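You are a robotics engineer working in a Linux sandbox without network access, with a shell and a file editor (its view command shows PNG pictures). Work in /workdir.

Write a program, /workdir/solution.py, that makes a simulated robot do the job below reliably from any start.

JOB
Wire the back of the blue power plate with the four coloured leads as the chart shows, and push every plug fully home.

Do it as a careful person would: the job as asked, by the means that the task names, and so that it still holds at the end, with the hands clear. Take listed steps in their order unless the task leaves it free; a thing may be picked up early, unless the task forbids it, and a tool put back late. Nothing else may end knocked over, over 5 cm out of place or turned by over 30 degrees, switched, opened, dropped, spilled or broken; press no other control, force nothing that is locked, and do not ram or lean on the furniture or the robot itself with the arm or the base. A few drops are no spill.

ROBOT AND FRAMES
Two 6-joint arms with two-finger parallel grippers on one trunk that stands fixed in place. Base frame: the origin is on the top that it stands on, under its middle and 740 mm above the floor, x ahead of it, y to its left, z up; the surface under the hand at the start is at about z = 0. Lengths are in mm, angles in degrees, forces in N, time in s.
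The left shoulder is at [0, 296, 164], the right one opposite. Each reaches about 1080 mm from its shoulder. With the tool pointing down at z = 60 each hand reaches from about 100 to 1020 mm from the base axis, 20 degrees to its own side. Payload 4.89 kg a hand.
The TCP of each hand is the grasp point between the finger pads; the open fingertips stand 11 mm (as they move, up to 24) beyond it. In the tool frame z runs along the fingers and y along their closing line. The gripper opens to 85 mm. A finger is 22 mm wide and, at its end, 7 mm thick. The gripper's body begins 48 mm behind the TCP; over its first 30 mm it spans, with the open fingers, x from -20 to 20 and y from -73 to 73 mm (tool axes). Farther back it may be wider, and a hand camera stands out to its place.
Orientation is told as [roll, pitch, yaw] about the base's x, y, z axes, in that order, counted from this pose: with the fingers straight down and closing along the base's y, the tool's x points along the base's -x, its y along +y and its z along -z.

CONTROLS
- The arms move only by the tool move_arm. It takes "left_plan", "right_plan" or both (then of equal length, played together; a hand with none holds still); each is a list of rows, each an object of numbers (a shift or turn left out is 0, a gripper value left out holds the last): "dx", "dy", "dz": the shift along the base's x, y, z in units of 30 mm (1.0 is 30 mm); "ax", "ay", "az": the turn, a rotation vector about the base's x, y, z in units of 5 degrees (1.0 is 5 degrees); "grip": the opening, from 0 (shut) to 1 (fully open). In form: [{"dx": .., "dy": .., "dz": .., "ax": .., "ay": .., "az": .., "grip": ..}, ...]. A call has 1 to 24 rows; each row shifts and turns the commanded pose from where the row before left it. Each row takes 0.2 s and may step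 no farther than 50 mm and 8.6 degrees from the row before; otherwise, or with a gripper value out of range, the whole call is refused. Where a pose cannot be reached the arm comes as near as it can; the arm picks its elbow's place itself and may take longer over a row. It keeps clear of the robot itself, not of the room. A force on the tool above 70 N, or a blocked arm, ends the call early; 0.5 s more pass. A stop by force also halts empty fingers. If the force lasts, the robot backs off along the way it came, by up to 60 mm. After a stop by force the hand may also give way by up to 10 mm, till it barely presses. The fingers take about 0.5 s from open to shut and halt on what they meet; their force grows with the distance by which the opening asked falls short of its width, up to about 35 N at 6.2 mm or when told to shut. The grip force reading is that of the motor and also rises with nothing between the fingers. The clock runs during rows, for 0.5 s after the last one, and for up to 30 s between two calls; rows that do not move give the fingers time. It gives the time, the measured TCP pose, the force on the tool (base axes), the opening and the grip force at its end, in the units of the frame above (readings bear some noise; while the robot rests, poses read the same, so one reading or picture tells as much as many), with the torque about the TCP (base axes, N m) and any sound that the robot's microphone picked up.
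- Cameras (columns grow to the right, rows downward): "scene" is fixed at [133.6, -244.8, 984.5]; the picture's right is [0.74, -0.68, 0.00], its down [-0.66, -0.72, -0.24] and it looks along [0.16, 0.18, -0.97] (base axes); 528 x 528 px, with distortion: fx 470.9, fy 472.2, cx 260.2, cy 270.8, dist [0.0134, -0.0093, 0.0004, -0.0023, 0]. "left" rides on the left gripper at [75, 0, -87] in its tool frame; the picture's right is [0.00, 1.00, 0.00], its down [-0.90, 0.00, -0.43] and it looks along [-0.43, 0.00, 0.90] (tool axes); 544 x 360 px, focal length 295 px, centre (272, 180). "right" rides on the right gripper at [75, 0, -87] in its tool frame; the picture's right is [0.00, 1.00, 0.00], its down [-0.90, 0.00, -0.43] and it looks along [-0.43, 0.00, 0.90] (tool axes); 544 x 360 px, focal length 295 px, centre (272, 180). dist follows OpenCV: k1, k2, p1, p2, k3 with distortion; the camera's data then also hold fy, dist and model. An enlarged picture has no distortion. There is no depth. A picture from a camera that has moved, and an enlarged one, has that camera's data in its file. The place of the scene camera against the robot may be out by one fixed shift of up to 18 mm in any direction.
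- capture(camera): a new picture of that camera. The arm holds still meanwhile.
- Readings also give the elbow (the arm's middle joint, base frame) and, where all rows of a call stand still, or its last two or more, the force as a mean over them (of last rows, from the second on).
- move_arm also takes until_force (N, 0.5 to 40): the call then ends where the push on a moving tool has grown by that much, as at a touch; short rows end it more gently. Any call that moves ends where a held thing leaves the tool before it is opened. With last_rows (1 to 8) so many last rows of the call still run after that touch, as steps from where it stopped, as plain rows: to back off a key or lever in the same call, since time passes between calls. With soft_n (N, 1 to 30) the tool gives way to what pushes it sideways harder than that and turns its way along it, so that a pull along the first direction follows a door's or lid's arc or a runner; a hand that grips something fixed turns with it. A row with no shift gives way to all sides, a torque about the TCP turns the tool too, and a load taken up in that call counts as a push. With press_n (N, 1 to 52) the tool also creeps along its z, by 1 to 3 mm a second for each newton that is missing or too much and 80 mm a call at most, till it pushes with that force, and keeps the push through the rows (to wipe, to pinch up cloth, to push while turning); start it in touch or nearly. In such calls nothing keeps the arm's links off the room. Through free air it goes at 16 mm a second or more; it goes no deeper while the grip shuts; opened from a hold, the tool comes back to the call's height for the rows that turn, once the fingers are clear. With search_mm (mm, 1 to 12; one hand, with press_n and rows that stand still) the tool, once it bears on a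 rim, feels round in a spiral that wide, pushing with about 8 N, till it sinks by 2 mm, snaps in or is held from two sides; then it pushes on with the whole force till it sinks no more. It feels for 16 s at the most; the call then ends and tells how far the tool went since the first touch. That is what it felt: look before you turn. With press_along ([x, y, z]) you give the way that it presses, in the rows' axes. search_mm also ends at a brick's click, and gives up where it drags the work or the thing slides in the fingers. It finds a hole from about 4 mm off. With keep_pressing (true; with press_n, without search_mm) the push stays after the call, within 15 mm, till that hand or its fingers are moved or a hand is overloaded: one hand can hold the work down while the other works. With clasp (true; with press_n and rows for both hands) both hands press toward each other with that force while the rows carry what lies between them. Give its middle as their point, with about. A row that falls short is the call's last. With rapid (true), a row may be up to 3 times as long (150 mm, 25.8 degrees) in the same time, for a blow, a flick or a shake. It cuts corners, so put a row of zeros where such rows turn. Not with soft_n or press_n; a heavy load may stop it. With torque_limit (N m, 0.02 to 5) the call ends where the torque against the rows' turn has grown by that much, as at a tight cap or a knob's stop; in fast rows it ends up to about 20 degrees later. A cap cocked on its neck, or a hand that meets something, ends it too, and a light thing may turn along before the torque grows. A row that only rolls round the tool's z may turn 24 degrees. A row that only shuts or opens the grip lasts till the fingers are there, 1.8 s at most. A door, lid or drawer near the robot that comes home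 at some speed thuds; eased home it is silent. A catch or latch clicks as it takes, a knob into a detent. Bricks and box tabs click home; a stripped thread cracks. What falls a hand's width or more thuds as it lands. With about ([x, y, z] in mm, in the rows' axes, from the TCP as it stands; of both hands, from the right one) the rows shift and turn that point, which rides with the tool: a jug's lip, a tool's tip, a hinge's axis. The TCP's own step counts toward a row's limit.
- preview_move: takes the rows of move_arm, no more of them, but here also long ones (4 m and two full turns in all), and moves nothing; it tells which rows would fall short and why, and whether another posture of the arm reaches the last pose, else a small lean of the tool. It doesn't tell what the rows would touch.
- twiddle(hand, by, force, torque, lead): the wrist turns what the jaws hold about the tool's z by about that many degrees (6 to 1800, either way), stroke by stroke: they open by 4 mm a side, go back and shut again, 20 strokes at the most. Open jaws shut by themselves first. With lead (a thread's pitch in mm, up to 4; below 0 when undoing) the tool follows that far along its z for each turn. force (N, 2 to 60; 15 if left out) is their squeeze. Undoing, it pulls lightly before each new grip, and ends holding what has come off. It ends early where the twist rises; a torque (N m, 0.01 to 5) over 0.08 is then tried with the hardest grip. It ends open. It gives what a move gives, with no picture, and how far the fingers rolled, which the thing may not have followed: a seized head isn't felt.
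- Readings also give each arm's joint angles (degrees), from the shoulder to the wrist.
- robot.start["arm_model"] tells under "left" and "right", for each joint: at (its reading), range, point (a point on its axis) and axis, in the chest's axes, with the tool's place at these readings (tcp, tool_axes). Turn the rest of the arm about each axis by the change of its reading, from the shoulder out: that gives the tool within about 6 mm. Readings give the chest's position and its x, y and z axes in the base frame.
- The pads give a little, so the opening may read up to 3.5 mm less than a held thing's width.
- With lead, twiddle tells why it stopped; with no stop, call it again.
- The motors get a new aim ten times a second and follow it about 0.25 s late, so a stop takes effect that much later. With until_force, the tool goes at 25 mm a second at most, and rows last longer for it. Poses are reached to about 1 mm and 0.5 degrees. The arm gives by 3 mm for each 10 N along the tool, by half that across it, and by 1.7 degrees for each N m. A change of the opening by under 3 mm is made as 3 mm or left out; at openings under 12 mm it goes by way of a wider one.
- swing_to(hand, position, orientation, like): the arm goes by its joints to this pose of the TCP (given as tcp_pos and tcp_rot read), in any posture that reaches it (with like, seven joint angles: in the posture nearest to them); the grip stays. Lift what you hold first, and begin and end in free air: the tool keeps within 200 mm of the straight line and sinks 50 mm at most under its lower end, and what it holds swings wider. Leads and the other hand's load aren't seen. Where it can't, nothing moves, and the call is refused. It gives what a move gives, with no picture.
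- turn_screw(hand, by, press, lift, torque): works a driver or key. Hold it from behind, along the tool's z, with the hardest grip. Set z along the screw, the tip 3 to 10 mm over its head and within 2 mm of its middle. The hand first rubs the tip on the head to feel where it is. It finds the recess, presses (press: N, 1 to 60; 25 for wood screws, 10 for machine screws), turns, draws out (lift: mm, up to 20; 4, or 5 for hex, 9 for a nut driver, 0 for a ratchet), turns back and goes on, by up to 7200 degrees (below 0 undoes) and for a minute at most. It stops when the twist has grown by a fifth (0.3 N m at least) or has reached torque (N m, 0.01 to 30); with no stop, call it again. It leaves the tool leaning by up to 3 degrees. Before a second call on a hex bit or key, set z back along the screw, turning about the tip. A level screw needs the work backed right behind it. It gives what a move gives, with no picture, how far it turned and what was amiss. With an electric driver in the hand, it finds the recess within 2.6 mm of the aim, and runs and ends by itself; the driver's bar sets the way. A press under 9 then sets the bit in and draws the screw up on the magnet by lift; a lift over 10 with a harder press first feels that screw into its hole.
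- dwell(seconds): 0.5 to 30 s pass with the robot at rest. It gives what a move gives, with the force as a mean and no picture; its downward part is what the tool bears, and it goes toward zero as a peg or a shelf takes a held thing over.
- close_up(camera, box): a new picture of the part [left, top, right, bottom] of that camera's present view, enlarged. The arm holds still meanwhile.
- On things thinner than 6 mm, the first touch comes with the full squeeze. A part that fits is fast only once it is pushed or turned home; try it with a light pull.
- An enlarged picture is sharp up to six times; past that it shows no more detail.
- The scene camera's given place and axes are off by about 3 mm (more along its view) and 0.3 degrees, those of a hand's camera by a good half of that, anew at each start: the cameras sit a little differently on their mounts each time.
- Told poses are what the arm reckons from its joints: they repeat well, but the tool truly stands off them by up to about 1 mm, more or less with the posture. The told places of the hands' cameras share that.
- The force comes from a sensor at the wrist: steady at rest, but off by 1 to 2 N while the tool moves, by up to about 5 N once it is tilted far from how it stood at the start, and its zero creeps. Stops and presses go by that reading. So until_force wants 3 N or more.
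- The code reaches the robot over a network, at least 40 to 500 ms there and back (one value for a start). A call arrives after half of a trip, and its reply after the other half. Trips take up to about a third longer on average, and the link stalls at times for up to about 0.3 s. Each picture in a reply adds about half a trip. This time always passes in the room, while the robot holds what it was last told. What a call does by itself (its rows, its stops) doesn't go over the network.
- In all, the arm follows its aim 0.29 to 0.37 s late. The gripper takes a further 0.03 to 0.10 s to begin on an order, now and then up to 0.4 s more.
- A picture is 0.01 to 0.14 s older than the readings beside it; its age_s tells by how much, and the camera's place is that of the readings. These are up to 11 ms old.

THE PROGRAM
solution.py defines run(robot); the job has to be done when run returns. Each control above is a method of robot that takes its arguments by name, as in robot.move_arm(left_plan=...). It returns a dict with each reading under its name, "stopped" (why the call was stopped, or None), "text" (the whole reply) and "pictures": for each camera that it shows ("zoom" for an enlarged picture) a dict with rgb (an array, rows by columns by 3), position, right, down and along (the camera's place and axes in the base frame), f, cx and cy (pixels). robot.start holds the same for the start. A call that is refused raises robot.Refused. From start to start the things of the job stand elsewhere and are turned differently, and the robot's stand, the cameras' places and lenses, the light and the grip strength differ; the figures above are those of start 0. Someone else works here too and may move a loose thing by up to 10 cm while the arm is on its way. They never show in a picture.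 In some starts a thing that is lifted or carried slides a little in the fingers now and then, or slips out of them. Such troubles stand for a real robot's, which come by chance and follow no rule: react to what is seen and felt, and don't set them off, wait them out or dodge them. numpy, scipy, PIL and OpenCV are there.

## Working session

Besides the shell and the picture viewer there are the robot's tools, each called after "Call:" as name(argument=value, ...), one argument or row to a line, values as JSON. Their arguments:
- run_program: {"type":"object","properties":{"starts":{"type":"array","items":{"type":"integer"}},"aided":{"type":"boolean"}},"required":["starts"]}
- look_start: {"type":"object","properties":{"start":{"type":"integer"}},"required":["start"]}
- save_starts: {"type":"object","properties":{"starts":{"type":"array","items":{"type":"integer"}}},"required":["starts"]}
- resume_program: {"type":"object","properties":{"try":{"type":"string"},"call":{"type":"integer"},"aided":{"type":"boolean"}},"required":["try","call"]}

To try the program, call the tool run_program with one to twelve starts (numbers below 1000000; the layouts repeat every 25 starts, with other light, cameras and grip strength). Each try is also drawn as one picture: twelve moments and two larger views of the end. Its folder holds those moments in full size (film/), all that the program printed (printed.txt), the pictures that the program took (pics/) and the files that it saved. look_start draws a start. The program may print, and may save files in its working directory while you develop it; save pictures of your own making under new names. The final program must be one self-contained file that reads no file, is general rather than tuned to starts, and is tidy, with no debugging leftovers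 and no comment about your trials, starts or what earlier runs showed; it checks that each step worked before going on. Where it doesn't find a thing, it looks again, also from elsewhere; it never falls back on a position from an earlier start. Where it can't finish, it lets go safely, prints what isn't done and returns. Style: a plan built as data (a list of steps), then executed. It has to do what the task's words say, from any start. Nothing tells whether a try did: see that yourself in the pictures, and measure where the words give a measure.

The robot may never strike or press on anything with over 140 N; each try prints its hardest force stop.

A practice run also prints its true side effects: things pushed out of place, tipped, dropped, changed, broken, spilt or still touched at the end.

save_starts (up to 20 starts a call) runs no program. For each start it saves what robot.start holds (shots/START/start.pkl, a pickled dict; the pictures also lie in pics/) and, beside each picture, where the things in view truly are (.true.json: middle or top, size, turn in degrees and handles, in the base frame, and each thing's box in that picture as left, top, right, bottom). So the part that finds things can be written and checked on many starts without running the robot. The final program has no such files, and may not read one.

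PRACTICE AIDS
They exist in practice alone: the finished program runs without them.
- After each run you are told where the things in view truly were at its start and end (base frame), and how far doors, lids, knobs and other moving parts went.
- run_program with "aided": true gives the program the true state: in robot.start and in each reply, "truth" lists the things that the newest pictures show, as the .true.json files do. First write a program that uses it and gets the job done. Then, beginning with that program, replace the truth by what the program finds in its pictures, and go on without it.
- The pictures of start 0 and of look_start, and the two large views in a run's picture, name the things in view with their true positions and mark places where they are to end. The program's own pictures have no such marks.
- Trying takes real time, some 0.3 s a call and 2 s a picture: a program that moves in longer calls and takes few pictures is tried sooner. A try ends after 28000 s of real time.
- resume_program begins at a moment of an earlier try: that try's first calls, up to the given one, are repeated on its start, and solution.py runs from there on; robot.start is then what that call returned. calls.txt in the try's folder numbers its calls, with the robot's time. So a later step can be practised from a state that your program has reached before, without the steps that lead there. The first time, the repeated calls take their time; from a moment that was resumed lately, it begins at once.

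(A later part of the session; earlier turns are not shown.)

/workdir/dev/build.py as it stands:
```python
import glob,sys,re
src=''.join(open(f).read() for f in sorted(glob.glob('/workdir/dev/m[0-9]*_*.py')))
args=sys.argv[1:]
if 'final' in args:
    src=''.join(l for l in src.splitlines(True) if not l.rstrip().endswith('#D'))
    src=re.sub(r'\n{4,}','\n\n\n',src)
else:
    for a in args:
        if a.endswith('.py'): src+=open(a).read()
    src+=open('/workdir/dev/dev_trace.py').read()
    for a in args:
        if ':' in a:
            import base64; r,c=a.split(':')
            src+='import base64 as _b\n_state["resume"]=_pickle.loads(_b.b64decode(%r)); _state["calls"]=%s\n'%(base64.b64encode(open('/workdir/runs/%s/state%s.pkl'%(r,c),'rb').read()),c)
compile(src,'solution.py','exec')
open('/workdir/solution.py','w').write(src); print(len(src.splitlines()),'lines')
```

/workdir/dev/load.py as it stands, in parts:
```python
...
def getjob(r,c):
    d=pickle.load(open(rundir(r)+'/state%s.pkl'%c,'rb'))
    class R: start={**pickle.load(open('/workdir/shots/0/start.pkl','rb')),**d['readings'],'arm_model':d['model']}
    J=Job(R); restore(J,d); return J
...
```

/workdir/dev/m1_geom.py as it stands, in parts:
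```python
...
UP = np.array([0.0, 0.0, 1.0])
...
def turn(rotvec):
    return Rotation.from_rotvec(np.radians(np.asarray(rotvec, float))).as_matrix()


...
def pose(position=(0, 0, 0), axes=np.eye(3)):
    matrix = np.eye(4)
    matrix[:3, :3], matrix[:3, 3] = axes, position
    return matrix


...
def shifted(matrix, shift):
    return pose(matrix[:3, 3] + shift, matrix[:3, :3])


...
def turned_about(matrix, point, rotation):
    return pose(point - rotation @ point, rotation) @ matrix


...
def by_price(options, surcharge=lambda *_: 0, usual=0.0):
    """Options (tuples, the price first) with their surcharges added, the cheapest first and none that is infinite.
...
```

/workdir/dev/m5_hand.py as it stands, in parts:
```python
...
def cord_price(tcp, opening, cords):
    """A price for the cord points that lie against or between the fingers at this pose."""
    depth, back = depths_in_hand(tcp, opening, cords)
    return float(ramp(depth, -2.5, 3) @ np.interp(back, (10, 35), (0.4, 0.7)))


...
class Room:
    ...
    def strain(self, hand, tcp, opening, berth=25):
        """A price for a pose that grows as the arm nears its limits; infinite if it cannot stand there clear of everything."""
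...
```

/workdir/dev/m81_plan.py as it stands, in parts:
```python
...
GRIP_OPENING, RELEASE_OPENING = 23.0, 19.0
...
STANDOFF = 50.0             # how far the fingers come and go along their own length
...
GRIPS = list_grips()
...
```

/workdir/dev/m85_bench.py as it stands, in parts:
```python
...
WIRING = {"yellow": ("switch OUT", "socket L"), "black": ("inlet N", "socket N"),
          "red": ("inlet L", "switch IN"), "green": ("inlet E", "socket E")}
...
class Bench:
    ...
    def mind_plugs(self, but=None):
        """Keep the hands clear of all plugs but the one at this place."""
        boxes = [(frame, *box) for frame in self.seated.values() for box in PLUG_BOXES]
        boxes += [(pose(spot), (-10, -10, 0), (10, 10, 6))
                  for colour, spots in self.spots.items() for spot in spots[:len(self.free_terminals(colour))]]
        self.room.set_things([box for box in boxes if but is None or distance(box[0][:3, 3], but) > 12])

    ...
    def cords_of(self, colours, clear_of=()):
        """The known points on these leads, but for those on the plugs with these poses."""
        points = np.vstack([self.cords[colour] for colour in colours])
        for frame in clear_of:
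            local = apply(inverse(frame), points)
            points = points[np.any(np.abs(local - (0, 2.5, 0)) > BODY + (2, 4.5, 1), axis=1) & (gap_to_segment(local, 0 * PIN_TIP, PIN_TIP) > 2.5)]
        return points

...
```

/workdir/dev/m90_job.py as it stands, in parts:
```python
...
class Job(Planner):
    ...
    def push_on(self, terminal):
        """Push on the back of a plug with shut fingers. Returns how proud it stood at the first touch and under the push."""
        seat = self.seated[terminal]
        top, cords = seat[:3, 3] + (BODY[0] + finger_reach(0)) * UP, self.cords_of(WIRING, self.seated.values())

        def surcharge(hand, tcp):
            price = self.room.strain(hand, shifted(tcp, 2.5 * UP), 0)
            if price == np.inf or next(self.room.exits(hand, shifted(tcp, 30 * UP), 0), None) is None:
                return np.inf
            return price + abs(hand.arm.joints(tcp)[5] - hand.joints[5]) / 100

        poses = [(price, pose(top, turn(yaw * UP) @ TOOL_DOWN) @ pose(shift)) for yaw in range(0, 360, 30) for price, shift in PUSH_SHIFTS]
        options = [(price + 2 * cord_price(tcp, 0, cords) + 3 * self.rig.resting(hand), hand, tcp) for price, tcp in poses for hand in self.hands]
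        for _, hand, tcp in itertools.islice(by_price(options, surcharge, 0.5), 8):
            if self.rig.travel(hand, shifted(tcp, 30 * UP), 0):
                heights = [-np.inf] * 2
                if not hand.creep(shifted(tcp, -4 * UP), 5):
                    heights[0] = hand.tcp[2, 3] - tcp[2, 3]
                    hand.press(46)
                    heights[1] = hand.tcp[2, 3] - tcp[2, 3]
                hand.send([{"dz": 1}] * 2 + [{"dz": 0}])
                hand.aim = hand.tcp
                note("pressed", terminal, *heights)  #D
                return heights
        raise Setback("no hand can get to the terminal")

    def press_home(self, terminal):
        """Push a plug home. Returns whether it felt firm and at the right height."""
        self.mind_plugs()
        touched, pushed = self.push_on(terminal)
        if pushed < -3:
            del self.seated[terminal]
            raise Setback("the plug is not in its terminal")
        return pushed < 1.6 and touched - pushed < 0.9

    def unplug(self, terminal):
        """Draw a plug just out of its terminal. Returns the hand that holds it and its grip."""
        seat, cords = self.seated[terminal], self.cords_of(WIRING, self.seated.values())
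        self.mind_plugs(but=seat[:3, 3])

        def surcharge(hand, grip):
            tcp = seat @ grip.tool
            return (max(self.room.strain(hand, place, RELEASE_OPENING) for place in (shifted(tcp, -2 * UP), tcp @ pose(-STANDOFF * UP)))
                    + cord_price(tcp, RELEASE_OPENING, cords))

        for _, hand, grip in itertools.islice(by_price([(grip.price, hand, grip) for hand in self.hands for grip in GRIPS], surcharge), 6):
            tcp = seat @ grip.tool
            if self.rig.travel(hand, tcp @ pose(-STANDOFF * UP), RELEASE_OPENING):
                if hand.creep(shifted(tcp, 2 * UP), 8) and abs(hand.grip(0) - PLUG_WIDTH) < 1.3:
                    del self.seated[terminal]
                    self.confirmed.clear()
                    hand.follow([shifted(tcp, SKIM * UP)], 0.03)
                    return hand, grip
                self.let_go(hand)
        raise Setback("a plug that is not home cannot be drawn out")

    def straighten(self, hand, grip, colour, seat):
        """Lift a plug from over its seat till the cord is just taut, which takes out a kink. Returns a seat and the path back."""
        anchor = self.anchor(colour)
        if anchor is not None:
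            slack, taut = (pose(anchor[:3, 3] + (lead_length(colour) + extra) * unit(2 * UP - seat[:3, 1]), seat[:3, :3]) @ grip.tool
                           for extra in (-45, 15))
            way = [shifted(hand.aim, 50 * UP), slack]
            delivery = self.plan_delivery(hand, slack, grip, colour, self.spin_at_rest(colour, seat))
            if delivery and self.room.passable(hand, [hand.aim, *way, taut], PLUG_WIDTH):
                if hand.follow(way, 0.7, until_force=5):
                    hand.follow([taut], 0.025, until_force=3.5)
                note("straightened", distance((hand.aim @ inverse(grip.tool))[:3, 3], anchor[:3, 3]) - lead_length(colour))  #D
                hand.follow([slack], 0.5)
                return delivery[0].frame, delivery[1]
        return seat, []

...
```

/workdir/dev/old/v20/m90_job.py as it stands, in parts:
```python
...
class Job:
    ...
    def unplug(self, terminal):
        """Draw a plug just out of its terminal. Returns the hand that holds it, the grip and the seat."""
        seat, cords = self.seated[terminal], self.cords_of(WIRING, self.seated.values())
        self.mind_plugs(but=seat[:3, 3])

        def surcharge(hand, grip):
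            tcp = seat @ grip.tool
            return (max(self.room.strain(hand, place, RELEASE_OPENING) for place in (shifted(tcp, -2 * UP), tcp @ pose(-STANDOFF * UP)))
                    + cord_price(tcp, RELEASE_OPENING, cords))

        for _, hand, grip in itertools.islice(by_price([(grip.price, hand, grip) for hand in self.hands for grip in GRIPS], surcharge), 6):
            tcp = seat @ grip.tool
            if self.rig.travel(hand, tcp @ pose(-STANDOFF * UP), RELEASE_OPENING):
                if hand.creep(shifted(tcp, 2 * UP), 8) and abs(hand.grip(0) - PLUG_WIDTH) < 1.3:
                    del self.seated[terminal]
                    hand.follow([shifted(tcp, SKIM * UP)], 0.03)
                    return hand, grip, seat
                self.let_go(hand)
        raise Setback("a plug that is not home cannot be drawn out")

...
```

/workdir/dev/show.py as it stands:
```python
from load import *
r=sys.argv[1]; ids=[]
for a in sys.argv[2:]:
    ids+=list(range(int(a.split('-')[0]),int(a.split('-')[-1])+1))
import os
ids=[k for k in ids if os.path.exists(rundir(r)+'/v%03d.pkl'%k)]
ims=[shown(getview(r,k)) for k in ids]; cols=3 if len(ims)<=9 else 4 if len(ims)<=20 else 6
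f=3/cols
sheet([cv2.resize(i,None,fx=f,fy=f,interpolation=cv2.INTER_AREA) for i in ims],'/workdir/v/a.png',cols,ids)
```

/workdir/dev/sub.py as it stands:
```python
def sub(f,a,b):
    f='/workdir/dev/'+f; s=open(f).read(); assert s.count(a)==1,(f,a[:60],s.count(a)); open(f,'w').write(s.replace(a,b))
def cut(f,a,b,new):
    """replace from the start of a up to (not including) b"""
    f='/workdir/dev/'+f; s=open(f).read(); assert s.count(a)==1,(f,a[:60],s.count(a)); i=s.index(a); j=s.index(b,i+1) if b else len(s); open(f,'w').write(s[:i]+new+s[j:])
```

View /workdir/v/a.png

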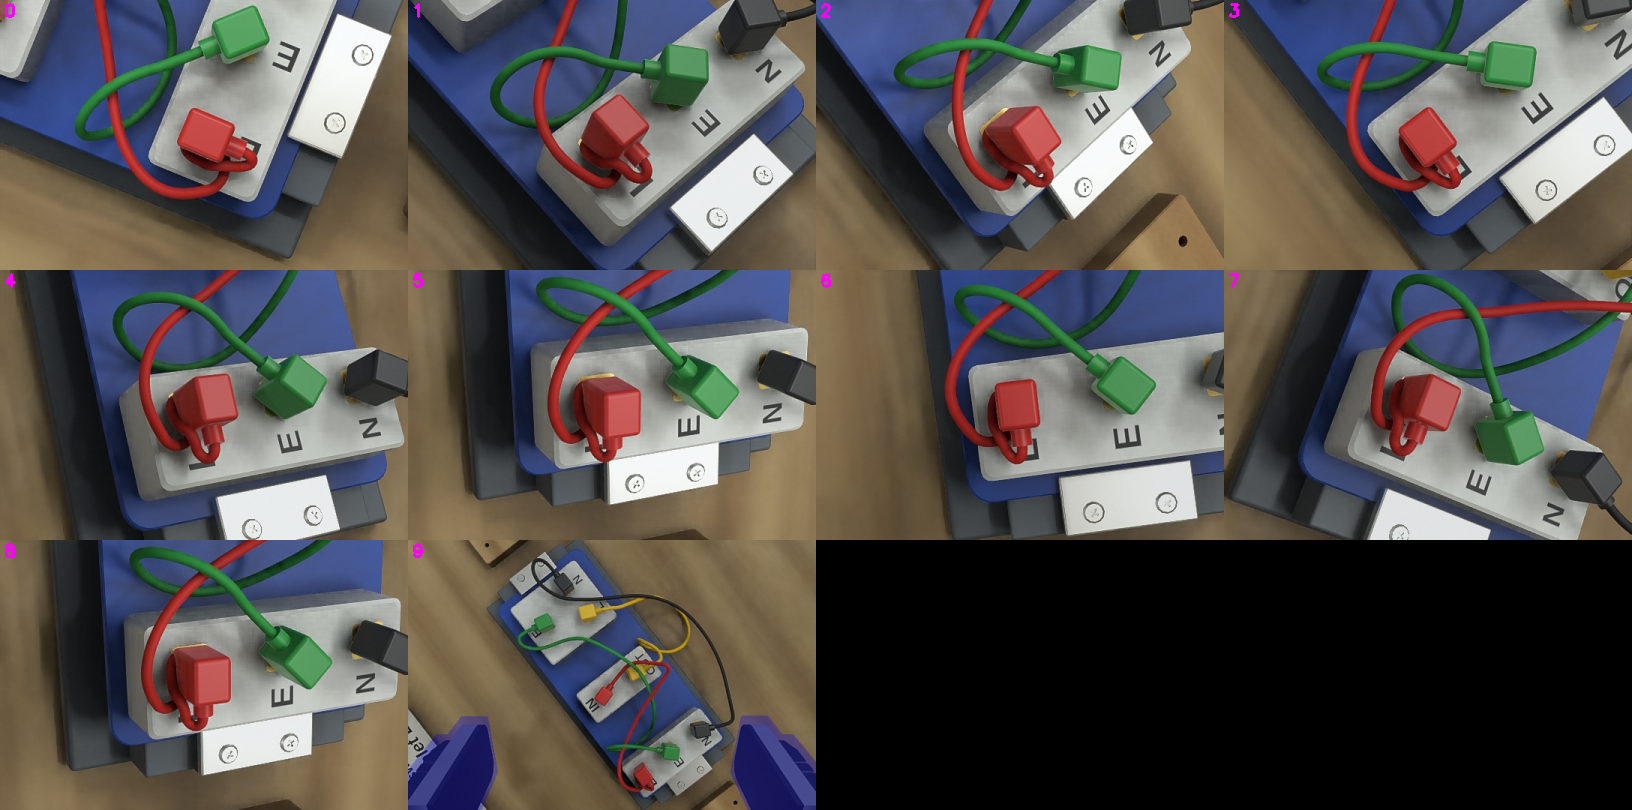

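```bash
cd /workdir/dev; cat > q2.py <<'E'
from load import *
J=getjob('027_start155',1115); seat=J.seated['inlet L']; J.mind_plugs(but=seat[:3,3])
cords=J.cords_of(WIRING, J.seated.values())
for sw in (0,-15,15,-25,25,-35,35):
  for o in (19,16):
    s=turned_about(seat,seat[:3,3],turn(sw*UP)); n=[]
    for h in J.hands:
        for g in GRIPS:
            tcp=s@g.tool
            p=max(J.room.strain(h, place, o) for place in (shifted(tcp, 2 * UP), tcp @ pose(-STANDOFF * UP)))
            if p<np.inf: n.append(round(p+g.price+cord_price(tcp,o,cords),1))
    print(sw,o,len(n),sorted(n)[:4])
E
python3 q2.py
```

```text
0 19 0 []
0 16 2 [np.float64(6.7), np.float64(6.8)]
-15 19 8 [np.float64(2.6), np.float64(2.6), np.float64(2.6), np.float64(2.7)]
-15 16 8 [np.float64(2.3), np.float64(2.3), np.float64(2.3), np.float64(2.4)]
15 19 30 [np.float64(6.4), np.float64(6.4), np.float64(6.4), np.float64(6.8)]
15 16 24 [np.float64(6.0), np.float64(6.0), np.float64(6.0), np.float64(6.4)]
-25 19 12 [np.float64(2.7), np.float64(2.7), np.float64(2.7), np.float64(2.8)]
-25 16 12 [np.float64(2.4), np.float64(2.4), np.float64(2.4), np.float64(2.5)]
25 19 38 [np.float64(5.8), np.float64(5.8), np.float64(5.8), np.float64(5.8)]
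25 16 38 [np.float64(5.6), np.float64(5.6), np.float64(5.6), np.float64(5.6)]
-35 19 16 [np.float64(2.5), np.float64(2.5), np.float64(2.5), np.float64(2.7)]
-35 16 16 [np.float64(2.1), np.float64(2.1), np.float64(2.1), np.float64(2.4)]
35 19 36 [np.float64(5.0), np.float64(5.0), np.float64(5.0), np.float64(5.1)]
35 16 36 [np.float64(4.7), np.float64(4.7), np.float64(4.7), np.float64(4.7)]
```

```bash
cd /workdir/dev; cat > e.py <<'E'
from sub import *
f='m90_job.py'
cut(f,'''        """Draw a plug just out of its terminal.''','''            tcp = seat @ grip.tool
            if self.rig.travel''','''        """Draw a plug just out of its terminal, swivelled a little if need be. Returns the hand, its grip and the seat."""
        frame, cords = self.seated[terminal], self.cords_of(WIRING, self.seated.values())
        self.mind_plugs(but=frame[:3, 3])

        def surcharge(hand, grip, seat):
            tcp = seat @ grip.tool
            return (max(self.room.strain(hand, place, RELEASE_OPENING) for place in (shifted(tcp, -2 * UP), tcp @ pose(-STANDOFF * UP)))
                    + cord_price(tcp, RELEASE_OPENING, cords))

        options = [(grip.price + abs(swivel) / 8, hand, grip, frame @ pose(axes=turn([swivel, 0, 0])))
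                   for hand, grip, swivel in itertools.product(self.hands, GRIPS, (0, -12, 12, -22, 22))]
        for _, hand, grip, seat in itertools.islice(by_price(options, surcharge), 6):
''')
sub(f,'''                    return hand, grip
''','''                    return hand, grip, seat
''')
sub(f,'''            seat = self.seated[terminal]
            hand, grip = self.unplug(terminal)
''','''            hand, grip, seat = self.unplug(terminal)
''')
E
python3 e.py; python3 build.py 026_start155:1087
```

```text
2472 lines
```

Call:
resume_program(
  try="026_start155",
  call=1087,
)

```text
start 155: the program ran to its end; ended at 1915 s after 30 calls; force stops 0; side effects: none; picture: runs/028_start155/film.png
truly, at the start (base frame, mm): red lead middle [236.0, 131.0, 14.0]; red plug middle [261.0, 201.0, 6.0], turned -125.0 degrees; red plug middle [265.0, 161.0, 6.0], turned -31.0 degrees; green lead middle [306.0, 138.0, 24.0]; green plug middle [355.0, 190.0, 7.0], turned 70.0 degrees; green plug middle [230.0, 174.0, 6.0], turned 70.0 degrees; yellow lead middle [269.0, -290.0, 7.0]; yellow plug middle [277.0, -240.0, 6.0], turned -139.0 degrees; yellow plug middle [276.0, -282.0, 6.0], turned 74.0 degrees; black lead middle [154.0, -183.0, 3.0]; black plug middle [178.0, -289.0, 7.0], turned -169.0 degrees; black plug middle [109.0, -42.0, 6.0], turned 24.0 degrees; wiring chart middle [629.0, -46.0, 133.0], turned -82.0 degrees; light bulb middle [410.0, 303.0, 41.0], turned -82.0 degrees; clamped power plate middle [343.0, -85.0, 25.0], turned -82.0 degrees; shade ring middle [316.0, 254.0, 8.0], turned -82.0 degrees
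truly, at the end (base frame, mm): red lead middle [346.0, -31.0, 65.0]; red plug middle [359.0, -72.0, 54.0], turned 114.0 degrees; red plug middle [363.0, 7.0, 56.0], turned 7.0 degrees; green lead middle [354.0, -71.0, 58.0]; green plug middle [372.0, -155.0, 54.0], turned -96.0 degrees; green plug middle [332.0, 1.0, 54.0], turned -128.0 degrees; yellow lead middle [281.0, -103.0, 33.0]; yellow plug middle [323.0, -76.0, 54.0], turned 82.0 degrees; yellow plug middle [334.0, -143.0, 54.0], turned 74.0 degrees; black lead middle [291.0, -106.0, 50.0]; black plug middle [339.0, -176.0, 54.0], turned -171.0 degrees; black plug middle [299.0, -2.0, 54.0], turned 72.0 degrees; fuse board leaflet middle [527.0, 687.0, 133.0], turned -82.0 degrees
```

```bash
cd /workdir/dev; cut -c1-220 ../runs/028_start155/log.txt | grep -v " view " | head -70; python3 show.py 028_start155 0-11
```

```text
   0.0 c1087 w1 STEP push home the plug of inlet L
1882.4 c1089 w3    mv l 8  [362.8, 7.0, 121.8] [0.1, -0.1, 0.0] F [0.1, -0.4, 0.5] [0.04, 0.0, 0.03] o 0.0
1884.7 c1090 w6    mv l 5 {'until_force': 5} [362.5, 5.9, 93.9] [0.1, -0.1, 0.0] F [0.5, -0.2, 2.1] [-0.06, 0.0, 0.01] o 0.0 stopped in row 5 (left hand): the force on the tool changed by as much as was asked; the comman
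1886.5 c1091 w10    mv l 5 {'press_n': 46, 'press_along': [0, 0, -1]} [363.2, 4.8, 93.3] [0.0, -0.3, 0.0] F [-6.7, 4.8, 43.4] [0.14, 0.18, 0.03] o 0.0
1888.0 c1092 w12    mv l 3  [362.5, 6.1, 135.6] [0.0, -0.2, 0.0] F [-0.2, 0.1, -0.3] [-0.03, -0.04, 0.01] o 0.0
1888.0 c1092 w12 pressed inlet L 2.19 1.59
1888.0 c1092 w12 STEP push home the plug of switch IN
1890.2 c1094 w14    mv l 6  [358.8, -71.5, 121.8] [0.1, -0.2, 0.0] F [0.4, -0.1, 1.0] [-0.01, 0.04, 0.03] o 0.0
1892.6 c1095 w16    mv l 5 {'until_force': 5} [358.8, -70.9, 92.2] [0.1, 0.3, 0.0] F [-0.5, 0.0, 1.3] [0.0, -0.03, 0.03] o 0.0 stopped in row 5 (left hand): the force on the tool changed by as much as was asked; the comm
1894.4 c1096 w19    mv l 5 {'press_n': 46, 'press_along': [0, 0, -1]} [358.8, -71.2, 91.8] [0.0, 0.2, 0.0] F [-8.8, 9.6, 46.3] [0.27, 0.23, 0.05] o 0.0
1895.9 c1097 w21    mv l 3  [358.8, -71.0, 133.0] [0.0, 0.3, 0.0] F [0.3, -0.5, 0.0] [0.06, 0.05, 0.02] o 0.0
1895.9 c1097 w21 pressed switch IN 0.5 0.1
1895.9 c1097 w21 STEP look the plate over
1898.4 c1099 w23    mv l 6  [369.1, -69.9, 259.3] [0.1, 25.4, 30.2] F [-1.4, -0.7, -0.1] [0.06, -0.2, 0.02] o 85.2
1901.0 c1102 w26    mv l 5  [442.0, -12.1, 222.2] [19.2, 49.1, 69.2] F [-1.1, -2.2, 2.4] [0.4, -0.32, -0.09] o 85.2
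1903.5 c1105 w28    mv l 4  [368.1, 28.2, 226.9] [-29.7, 37.7, 17.4] F [1.5, -2.7, 2.0] [0.44, 0.02, -0.26] o 85.2
1903.5 c1106 w28 STEP look the plate over
1906.0 c1108 w30    mv l 3  [368.6, -70.1, 259.2] [0.1, 25.6, 30.0] F [0.0, -1.5, 0.4] [0.18, -0.04, -0.06] o 85.2
1908.5 c1111 w32    mv l 5  [442.2, -12.1, 222.1] [19.4, 49.3, 69.2] F [-0.5, -2.5, 2.7] [0.42, -0.31, -0.15] o 85.2
1911.0 c1114 w34    mv l 4  [368.8, 28.1, 226.6] [-29.8, 37.9, 17.5] F [1.0, -2.0, 1.7] [0.37, -0.01, -0.18] o 85.2
1911.0 c1115 w35 STEP draw the hands clear
1914.8 c1117 w37    mv l 11  [613.1, 499.0, 425.1] [-0.1, 0.3, 0.0] F [0.4, -1.0, 0.4] [0.14, 0.03, 0.02] o 85.2
1914.8 c1117 w37 cpu 3.51
```

View /workdir/v/a.png

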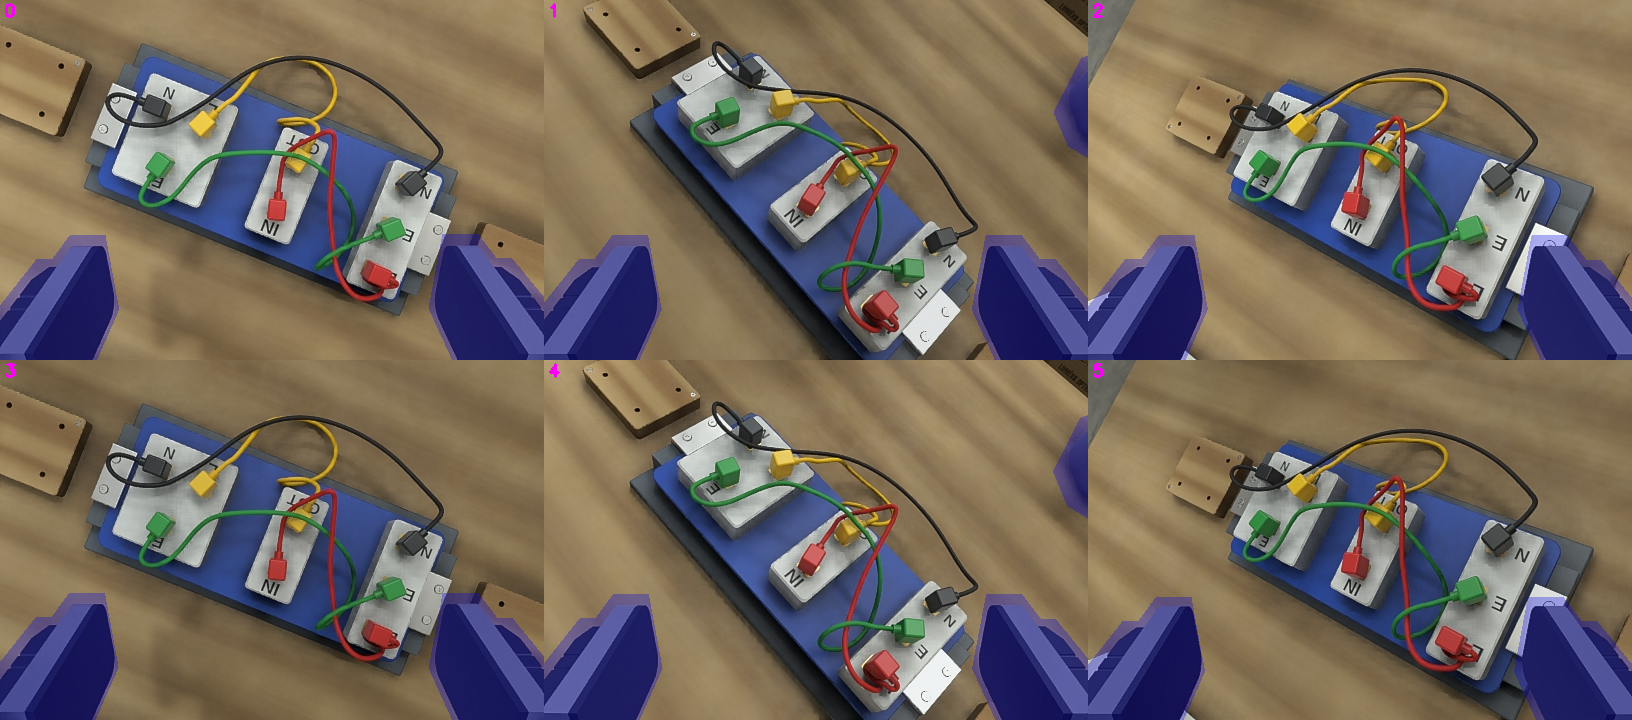

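```bash
cd /workdir/dev; cat > q3.py <<'E'
import glob,re,numpy as np
allv=[];rel=[]
for d in sorted(glob.glob('/workdir/runs/02[2-6]*')):
    h=None; P={'l':[],'r':[]}
    for l in open(d+'/log.txt'):
        m=re.search(r' mv (\w) ',l)
        if m: h=m[1]
        m=re.search(r'pressed (\w+ \w+) (\S+) (\S+)',l)
        if m: P[h].append((float(m[3]),float(m[2])-float(m[3]),m[1]))
    for h in P:
        v=[p[0] for p in P[h] if p[1]<0.9]
        if v:
            allv+=v; rel+=list(np.array(v)-np.median(v))
            if max(v)>0.65: print(d[14:],h,[(p[0],p[2]) for p in P[h] if p[1]<0.9 and p[0]>0.65],np.median(v))
print(len(allv),np.percentile(allv,[1,50,95,99,100]),np.percentile(rel,[1,50,95,99,100]))
E
python3 q3.py
```

```text
022_start123 r [(0.66, 'socket N')] 0.29
022_start147 r [(1.75, 'socket L')] -0.16499999999999998
474 [-0.87   -0.27    0.32    0.6054  1.75  ] [-0.3      0.       0.2      0.26635  1.915  ]
```

```bash
cd /workdir/dev; sed -i 's/return pushed < 1.6 and/return pushed < 1.0 and/' m90_job.py; python3 build.py 026_start155:1087
```

```text
2472 lines
```

Call:
resume_program(
  try="026_start155",
  call=1087,
)

```text
start 155: the program ran to its end; ended at 2124 s after 135 calls; force stops 0; side effects: none; picture: runs/029_start155/film.png
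truly, at the start (base frame, mm): red lead middle [236.0, 131.0, 14.0]; red plug middle [261.0, 201.0, 6.0], turned -125.0 degrees; red plug middle [265.0, 161.0, 6.0], turned -31.0 degrees; green lead middle [306.0, 138.0, 24.0]; green plug middle [355.0, 190.0, 7.0], turned 70.0 degrees; green plug middle [230.0, 174.0, 6.0], turned 70.0 degrees; yellow lead middle [269.0, -290.0, 7.0]; yellow plug middle [277.0, -240.0, 6.0], turned -139.0 degrees; yellow plug middle [276.0, -282.0, 6.0], turned 74.0 degrees; black lead middle [154.0, -183.0, 3.0]; black plug middle [178.0, -289.0, 7.0], turned -169.0 degrees; black plug middle [109.0, -42.0, 6.0], turned 24.0 degrees; wiring chart middle [629.0, -46.0, 133.0], turned -82.0 degrees; light bulb middle [410.0, 303.0, 41.0], turned -82.0 degrees; clamped power plate middle [343.0, -85.0, 25.0], turned -82.0 degrees; shade ring middle [316.0, 254.0, 8.0], turned -82.0 degrees
truly, at the end (base frame, mm): red lead middle [369.0, -21.0, 49.0]; red plug middle [358.0, -72.0, 54.0], turned 118.0 degrees; red plug middle [363.0, 6.0, 54.0], turned -66.0 degrees; green lead middle [365.0, -80.0, 65.0]; green plug middle [372.0, -154.0, 54.0], turned -94.0 degrees; green plug middle [331.0, 1.0, 54.0], turned -127.0 degrees; yellow lead middle [281.0, -104.0, 33.0]; yellow plug middle [322.0, -76.0, 54.0], turned 82.0 degrees; yellow plug middle [334.0, -143.0, 54.0], turned 76.0 degrees; black lead middle [291.0, -107.0, 50.0]; black plug middle [339.0, -176.0, 54.0], turned -170.0 degrees; black plug middle [298.0, -3.0, 54.0], turned 73.0 degrees; fuse board leaflet middle [527.0, 687.0, 133.0], turned -82.0 degrees
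```

```bash
cd /workdir/dev; cut -c1-200 ../runs/029_start155/log.txt | grep -v " view \|o 85" | head -60; python3 show.py 029_start155 0-11
```

```text
   0.0 c1087 w1 STEP push home the plug of inlet L
1882.5 c1089 w3    mv l 8  [362.5, 6.5, 121.8] [0.1, -0.1, 0.0] F [-0.4, 0.1, 0.4] [-0.04, -0.06, 0.01] o 0.0
1884.7 c1090 w6    mv l 5 {'until_force': 5} [363.0, 6.5, 94.0] [0.1, -0.1, 0.0] F [0.8, -0.4, 1.9] [-0.03, 0.01, 0.02] o 0.0 stopped in row 5 (left hand): the force on the tool changed by as much as 
1886.5 c1091 w9    mv l 5 {'press_n': 46, 'press_along': [0, 0, -1]} [363.6, 5.3, 92.1] [0.0, -0.2, 0.0] F [-6.8, 5.3, 41.5] [0.02, 0.15, 0.02] o 0.0
1888.0 c1092 w12    mv l 3  [363.2, 6.4, 136.2] [0.1, -0.1, 0.0] F [-0.4, -0.6, -0.5] [0.06, -0.06, 0.0] o 0.0
1888.0 c1092 w12 pressed inlet L 2.29 0.39
1895.7 c1101 w19 seated [0, 1, 2] red 0.78 [0.89 0.95 0.25 0.94] d [-0.09  0.91  1.5 ] [-1.49  0.58  0.3 ]
1899.8 c1103 w22    mv l 7  [372.0, 43.4, 124.9] [-0.1, 30.1, 75.5] F [0.7, -1.6, 1.6] [0.32, 0.06, -0.04] o 19.2
1902.8 c1104 w26    mv l 7 {'until_force': 8} [366.0, 19.6, 82.9] [0.0, 30.1, 75.5] F [0.5, -1.0, 2.1] [0.26, -0.01, 0.0] o 19.2
1904.1 c1105 w29    mv l 2 {'until_force': 8} [365.8, 19.5, 84.1] [0.0, 29.8, 75.6] F [0.7, -1.0, 1.8] [0.25, 0.07, -0.03] o 19.2
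1905.4 c1106 w33    mv l 1  [366.0, 19.4, 84.4] [0.0, 29.7, 75.5] F [0.9, -1.8, 2.4] [0.23, -0.03, 0.01] o 12.0
1908.6 c1107 w45    mv l 7  [365.8, 19.7, 91.9] [0.0, 30.1, 75.5] F [0.3, -2.2, 1.8] [0.18, 0.11, -0.09] o 12.0 heard: pop
1908.6 c1107 w45 twist 0
1920.1 c1108 w79    mv l 9 {'until_force': 5} [341.6, -136.2, 244.9] [-0.1, 30.0, 75.6] F [1.0, -0.7, 1.6] [0.25, 0.09, -0.06] o 12.0
1925.8 c1109 w92    mv l 24 {'until_force': 3.5} [339.6, -148.8, 268.6] [-0.1, 29.9, 75.6] F [0.7, -0.6, 1.3] [0.27, 0.05, -0.06] o 12.0
1931.4 c1110 w104    mv l 24 {'until_force': 3.5} [337.6, -161.1, 292.8] [0.0, 29.9, 75.6] F [0.8, -1.0, 0.3] [0.31, 0.1, -0.07] o 12.0
1933.3 c1111 w107    mv l 5 {'until_force': 3.5} [337.0, -162.9, 296.9] [-0.1, 30.0, 75.6] F [0.7, -1.0, 0.6] [0.28, 0.08, -0.05] o 12.0
1933.3 c1111 w107 straightened 15.0
1935.0 c1112 w111    mv l 4  [343.1, -136.8, 243.2] [-0.1, 30.0, 75.6] F [1.0, -1.0, 1.5] [0.23, 0.11, -0.06] o 12.0
1951.2 c1113 w146    mv l 18 {'until_force': 9} [376.1, 11.8, 106.0] [0.1, 30.0, 23.1] F [-1.0, -0.9, 0.9] [0.12, -0.22, -0.02] o 12.0
1951.2 c1114 w146 in hand [3] red 0.71 [0.75 0.9  0.25 0.97] d [-0.14  0.34 -0.12] [ 0.02  0.   -0.02]
1952.7 c1115 w148    mv l 2  [376.1, 11.9, 106.1] [0.1, 30.1, 23.1] F [-1.0, -1.0, 0.8] [0.13, -0.2, -0.01] o 12.0
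1954.3 c1116 w151    mv l 3 {'until_force': 5} [374.2, 11.0, 93.7] [0.1, 30.1, 23.1] F [-2.2, -1.6, 1.1] [0.18, -0.36, -0.03] o 12.0
1955.5 c1117 w153    mv l 2 {'until_force': 5} [375.5, 11.1, 92.5] [0.1, 30.1, 22.6] F [-1.6, -2.0, 1.0] [0.21, -0.28, -0.06] o 12.0
1975.7 c1128 w203 under [4, 5, 6] black 0.31 [ 4.26 -1.73  2.  ]
1975.7 c1128 w203 sweep 50 0 1
1982.5 c1129 w220    mv l 24 {'until_force': 7} [375.3, 10.9, 92.0] [0.0, 29.9, 22.5] F [-0.7, -1.4, 1.0] [0.16, -0.2, -0.06] o 12.0
1983.8 c1130 w223    mv l 2 {'until_force': 7} [375.4, 10.9, 92.1] [0.0, 29.9, 22.5] F [-0.6, -1.6, 0.9] [0.19, -0.17, -0.07] o 12.0
1983.8 c1131 w224 in hand [7] red 0.7 [0.73 0.88 0.25 0.97] d [-0.01 -0.29  0.01] [-0.   -0.    0.01]
1985.4 c1132 w227    mv l 2 {'until_force': 5} [374.5, 10.9, 93.0] [0.0, 29.9, 23.1] F [-0.6, -1.7, 0.9] [0.23, -0.21, -0.08] o 12.0
1986.7 c1133 w229    mv l 2 {'until_force': 5} [374.6, 11.8, 93.0] [0.0, 29.9, 23.0] F [-0.6, -2.1, 1.0] [0.28, -0.21, -0.11] o 12.0
2005.1 c1144 w274 under [8, 9, 10] red 0.08 [ 4.26 -1.73  8.  ]
2015.6 c1145 w302    mv l 5 {'press_n': 20, 'press_along': [0, 0, -1], 'search_mm': 5} [377.4, 13.0, 85.2] [-0.5, 33.6, 23.0] F [-1.8, -2.1, 3.0] [0.19, -0.34, -0.03] o 12.0 the left tool went since t
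2017.5 c1146 w307    mv l 5 {'press_n': 28, 'press_along': [0, 0, -1]} [377.7, 13.0, 82.1] [-0.4, 34.2, 23.0] F [-6.6, 0.6, 20.8] [0.07, 0.08, -0.05] o 12.0 heard: snap
2017.5 c1146 w307 inserted [2.81 1.28 0.32] False True
2019.5 c1147 w311    mv l 1  [377.6, 13.0, 81.8] [-0.4, 34.2, 23.0] F [-1.8, -1.1, 1.1] [0.13, -0.32, -0.01] o 18.8
2021.8 c1148 w312    mv l 7  [428.5, 36.1, 158.2] [-0.2, 33.4, 23.2] F [-1.2, -1.8, 0.1] [0.2, -0.19, -0.08] o 18.8
2024.5 c1150 w314    mv l 8  [362.8, 5.9, 121.4] [-0.1, 0.1, 59.9] F [0.5, 0.8, 1.0] [-0.13, 0.07, 0.03] o 0.0
2026.8 c1151 w316    mv l 5 {'until_force': 5} [362.4, 6.1, 93.2] [0.0, 0.2, 59.9] F [-0.6, -0.8, 1.8] [0.06, -0.02, 0.02] o 0.0 stopped in row 5 (left hand): the force on the tool changed by as much 
2028.6 c1152 w319    mv l 5 {'press_n': 46, 'press_along': [0, 0, -1]} [362.4, 5.4, 92.0] [-0.2, 0.2, 59.9] F [-10.6, 5.2, 45.9] [0.2, 0.28, 0.04] o 0.0
2030.1 c1153 w321    mv l 3  [362.2, 6.5, 134.5] [-0.1, 0.1, 59.9] F [-0.1, 0.2, 0.4] [-0.05, 0.0, 0.01] o 0.0
2030.1 c1153 w321 pressed inlet L 1.49 0.29
2030.1 c1153 w321 SETBACK the plug stood proud
2030.1 c1153 w321 STEP push home the plug of inlet L
2032.1 c1155 w322    mv l 5  [362.8, 6.2, 121.5] [0.0, 0.1, 59.9] F [0.4, -0.1, 1.0] [-0.02, 0.06, 0.04] o 0.0
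2034.4 c1156 w324    mv l 5 {'until_force': 5} [363.0, 5.8, 92.3] [0.0, 0.1, 59.9] F [0.1, 0.4, 1.9] [-0.05, 0.04, 0.04] o 0.0 stopped in row 5 (left hand): the force on the tool changed by as much as
2036.3 c1157 w326    mv l 5 {'press_n': 46, 'press_along': [0, 0, -1]} [362.9, 5.5, 91.8] [-0.1, 0.0, 60.0] F [-10.3, 8.3, 46.6] [0.24, 0.22, 0.12] o 0.0
2037.7 c1158 w328    mv l 3  [362.7, 6.0, 134.0] [-0.1, 0.1, 59.9] F [0.5, -0.1, 0.1] [0.0, 0.07, 0.01] o 0.0
2037.7 c1158 w328 pressed inlet L 0.59 0.09
2037.7 c1158 w328 STEP push home the plug of switch IN
2040.1 c1160 w329    mv l 7  [359.1, -71.2, 121.6] [0.0, 0.0, 30.1] F [0.1, 0.2, 0.5] [-0.06, 0.04, 0.03] o 0.0
2042.5 c1161 w332    mv l 5 {'until_force': 5} [359.1, -71.2, 92.3] [0.0, 0.0, 30.1] F [0.4, -1.0, 2.1] [0.17, 0.1, 0.02] o 0.0 stopped in row 5 (left hand): the force on the tool changed by as much a
2044.3 c1162 w335    mv l 5 {'press_n': 46, 'press_along': [0, 0, -1]} [359.1, -71.6, 91.9] [-0.1, -0.1, 30.1] F [-7.6, 8.3, 44.5] [0.36, 0.31, 0.03] o 0.0
2045.8 c1163 w336    mv l 3  [358.9, -71.2, 133.0] [-0.1, 0.0, 30.1] F [-0.2, 0.4, 0.4] [-0.09, -0.01, 0.0] o 0.0
2045.8 c1163 w336 pressed switch IN 0.6 0.2
2045.8 c1163 w336 STEP push home the plug of inlet E
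2048.4 c1165 w338    mv l 8  [330.5, 1.8, 121.7] [0.1, -0.1, -0.1] F [-0.1, 0.8, 1.3] [-0.12, 0.0, 0.03] o 0.0
2050.8 c1166 w340    mv l 5 {'until_force': 5} [331.5, 1.6, 92.1] [0.1, -0.1, 0.0] F [-0.9, -0.1, 1.9] [0.04, -0.1, 0.03] o 0.0 stopped in row 5 (left hand): the force on the tool changed by as much a
2052.6 c1167 w343    mv l 5 {'press_n': 46, 'press_along': [0, 0, -1]} [331.7, 1.3, 91.8] [0.1, -0.1, -0.1] F [-9.6, 8.8, 46.9] [0.27, 0.21, 0.02] o 0.0
2054.1 c1168 w344    mv l 3  [331.2, 1.5, 134.2] [0.1, -0.1, 0.0] F [0.6, 0.2, 0.3] [-0.03, 0.09, 0.01] o 0.0
```

View /workdir/v/a.png

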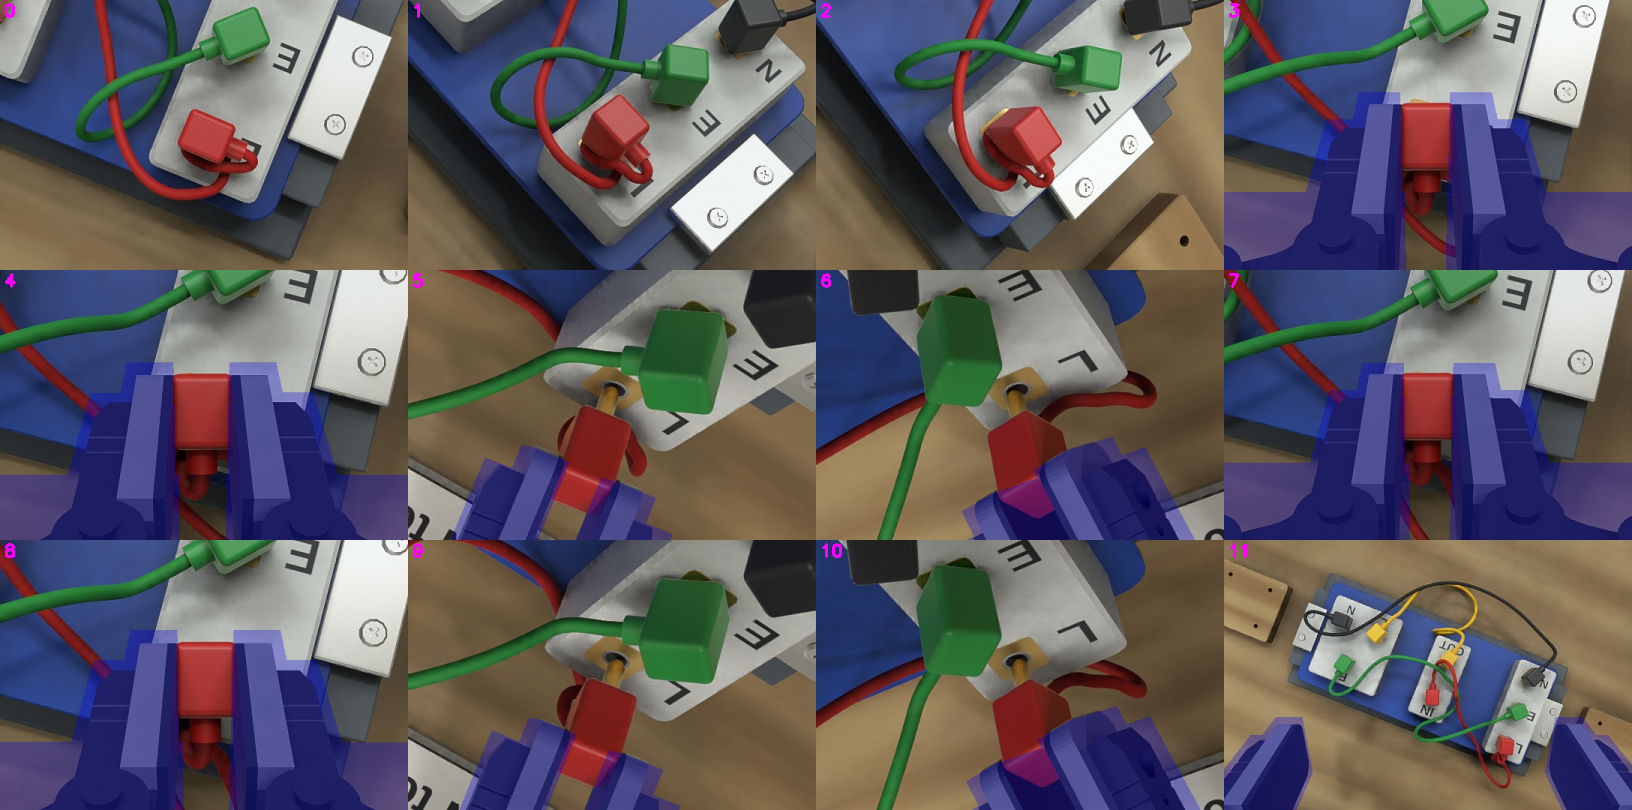

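```bash
cd /workdir/dev; sed -i 's/for extra in (-45, 15))/for extra in (-35, 25))/' m90_job.py; python3 build.py 026_start159:710
```

```text
2472 lines
```

Call:
resume_program(
  try="026_start159",
  call=710,
)

```text
start 159: the program ran to its end; ended at 2077 s after 444 calls; force stops 0; side effects: none; picture: runs/030_start159/film.png
truly, at the start (base frame, mm): red lead middle [381.0, 93.0, 22.0]; red plug middle [317.0, 35.0, 6.0], turned 5.0 degrees; red plug middle [449.0, 163.0, 6.0], turned 21.0 degrees; green lead middle [244.0, 104.0, 3.0]; green plug middle [250.0, 195.0, 6.0], turned 3.0 degrees; green plug middle [171.0, 28.0, 6.0], turned -32.0 degrees; yellow lead middle [298.0, -363.0, 29.0]; yellow plug middle [325.0, -383.0, 6.0], turned -68.0 degrees; yellow plug middle [215.0, -389.0, 6.0], turned 4.0 degrees; black lead middle [207.0, -96.0, 4.0]; black plug middle [192.0, -44.0, 6.0], turned 110.0 degrees; black plug middle [170.0, -68.0, 6.0], turned 24.0 degrees; wiring chart middle [610.0, -78.0, 133.0], turned -100.0 degrees; light bulb middle [490.0, 266.0, 41.0], turned -98.0 degrees; clamped power plate middle [366.0, -108.0, 25.0], turned -106.0 degrees; shade ring middle [386.0, 245.0, 8.0], turned -98.0 degrees
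truly, at the end (base frame, mm): red lead middle [437.0, -79.0, 63.0]; red plug middle [388.0, -102.0, 54.0], turned -107.0 degrees; red plug middle [422.0, -33.0, 54.0], turned -122.0 degrees; green lead middle [400.0, -80.0, 56.0]; green plug middle [390.0, -24.0, 54.0], turned 89.0 degrees; green plug middle [365.0, -183.0, 54.0], turned -89.0 degrees; yellow lead middle [311.0, -114.0, 53.0]; yellow plug middle [351.0, -92.0, 54.0], turned 89.0 degrees; yellow plug middle [335.0, -157.0, 54.0], turned 62.0 degrees; black lead middle [292.0, -82.0, 37.0]; black plug middle [359.0, -15.0, 54.0], turned 87.0 degrees; black plug middle [326.0, -188.0, 54.0], turned 35.0 degrees; fuse board leaflet middle [707.0, 604.0, 133.0], turned -98.0 degrees; cable bush middle [506.0, 415.0, 11.0], turned -98.0 degrees
```

```bash
cd /workdir/dev; python3 lg.py 030_start159 | cut -c1-700
```

```text
030_start159 
c710 RED2: ex9:0.73(-30,111,6) {L p8.6 [-30 112] cord-7 t0 o28 LAY} <c756 rce': 7 27.9  3 : changed> o13.9(dz3) !c759 laid left [-260. 55. 40.] 13.9 
c761 RED2: <c763  84.9 heard: thud> ex22:0.69(-211,55,6) {R p0.3 [-212 55] PIN22 t0 m3.8 [-100 110] s0} o4.0(dz2) s0 switchIN90 ins(0,0,2)S pr0.7  pr0.7  pr0.4 
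c853 GREEN1: ex40:0.68(-80,-228,5) ex43:0.69(-253,-195,6) {R p1.8 [-80 -228] PIN24 t4 m2.0 [-150 0] s0} o4.0 P(-180,70) s0 socketE105 ins(1,0,2)S pr0.5 
c945 GREEN2: ex61:0.75(-174,101,8)~ {L p5.5 [-174 102] cord-6 t9 o36 LAY} o28.8(dz1) !c995 laid left [200. 115. 40.] 28.5 
c997 GREEN2: ex74:0.77(213,140,5) {R p0.0 [214 140] PIN22 t1 m5.8 [50 110] s0} o4.0 bp78:0.86[2,1,-1,0,1,-1] s0 inletE-45 U80/3:g0.38 !c1070 unwind -30.0 ins(1,-0,3)S pr0.5  pr0.4  pr0.4 
c1104 LOOK THE PLATE OVER:  pr0.1  pr0.3  pr0.8  pr0.5  pr0.6  pr0.3 
c1143 LOOK THE PLATE OVER: 
c1152 DRAW THE HANDS CLEAR:
```

```bash
cd /workdir/dev; ls ../runs | tail -5; grep -n "c75[4-9] \|c76[0-5] " ../runs/030_start159/log.txt | cut -c1-220; grep -c "thud" ../runs/02[2-6]*/log.txt | grep -v ":0"; mkdir -p old/v30; cp m*.py dev_trace.py old/v30/
```

```text
026_start191
027_start155
028_start155
029_start155
030_start159
35:1343.9 c754 w1361    view 12 left [410.91 -70.15 161.92] [ 0.37 -0.2  -0.91] 842
36:1343.9 c754 w1361 before grip [12] red 0.94 [0.99 0.99 0.76 0.97] d [ 0.45 -0.68  0.21] [ 1.48 -1.41 -0.32]
37:1346.0 c755 w1364    mv l 3  [476.9, -106.3, 38.8] [0.1, 0.7, -28.1] F [-1.2, 0.2, 2.3] [0.0, -0.13, 0.03] o 27.9
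38:1347.6 c756 w1367    mv l 3 {'until_force': 7} [477.3, -105.4, 27.3] [0.2, 0.8, -28.1] F [-0.7, 0.6, 3.6] [0.0, -0.07, 0.01] o 27.9 stopped in row 3 (left hand): the force on the tool changed by as much as was asked; 
39:1348.9 c757 w1371    mv l 1  [477.2, -105.3, 27.7] [0.2, 0.7, -28.1] F [0.2, 1.5, 3.2] [-0.04, -0.12, -0.01] o 13.9
40:1348.9 c757 w1371 pinched [0.24 0.89 3.11] 13.9
41:1363.8 c758 w1410    mv l 24 {'until_force': 9} [491.1, 124.7, 132.1] [0.1, 0.0, 61.9] F [-0.2, 0.2, 1.1] [-0.08, -0.05, 0.01] o 13.9
42:1368.6 c759 w1421    mv l 5 {'until_force': 9} [491.4, 124.1, 38.8] [-0.2, 0.2, 61.9] F [-0.4, 0.0, 1.4] [-0.05, -0.06, -0.01] o 13.9
43:1368.6 c759 w1421 laid left [-260.   55.   40.] 13.9
44:1369.9 c760 w1425    mv l 1  [491.4, 124.1, 38.8] [-0.2, 0.2, 62.0] F [-0.3, 0.2, 1.2] [-0.08, -0.05, 0.01] o 20.5
45:1372.1 c761 w1431    mv l 7  [491.4, 124.4, 139.0] [-0.2, 0.2, 62.0] F [-0.5, 0.4, 0.4] [-0.09, -0.08, -0.02] o 20.5
46:1372.1 c761 w1431 SETBACK the lead could only be laid in a handier place
47:1372.1 c761 w1431 STEP connect plug 2 of the red lead
48:1376.0 c763 w1439    mv l 12  [613.0, 498.3, 424.8] [-0.2, 0.3, -0.1] F [-0.2, 0.1, 1.0] [-0.03, -0.03, -0.01] o 84.9 heard: thud
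49:1379.3 c765 w1443    mv r 11  [412.9, -369.4, 308.1] [0.0, 25.4, -30.2] F [-0.5, -0.8, 1.0] [0.0, -0.09, -0.04] o 85.2
../runs/022_start120/log.txt:1
```

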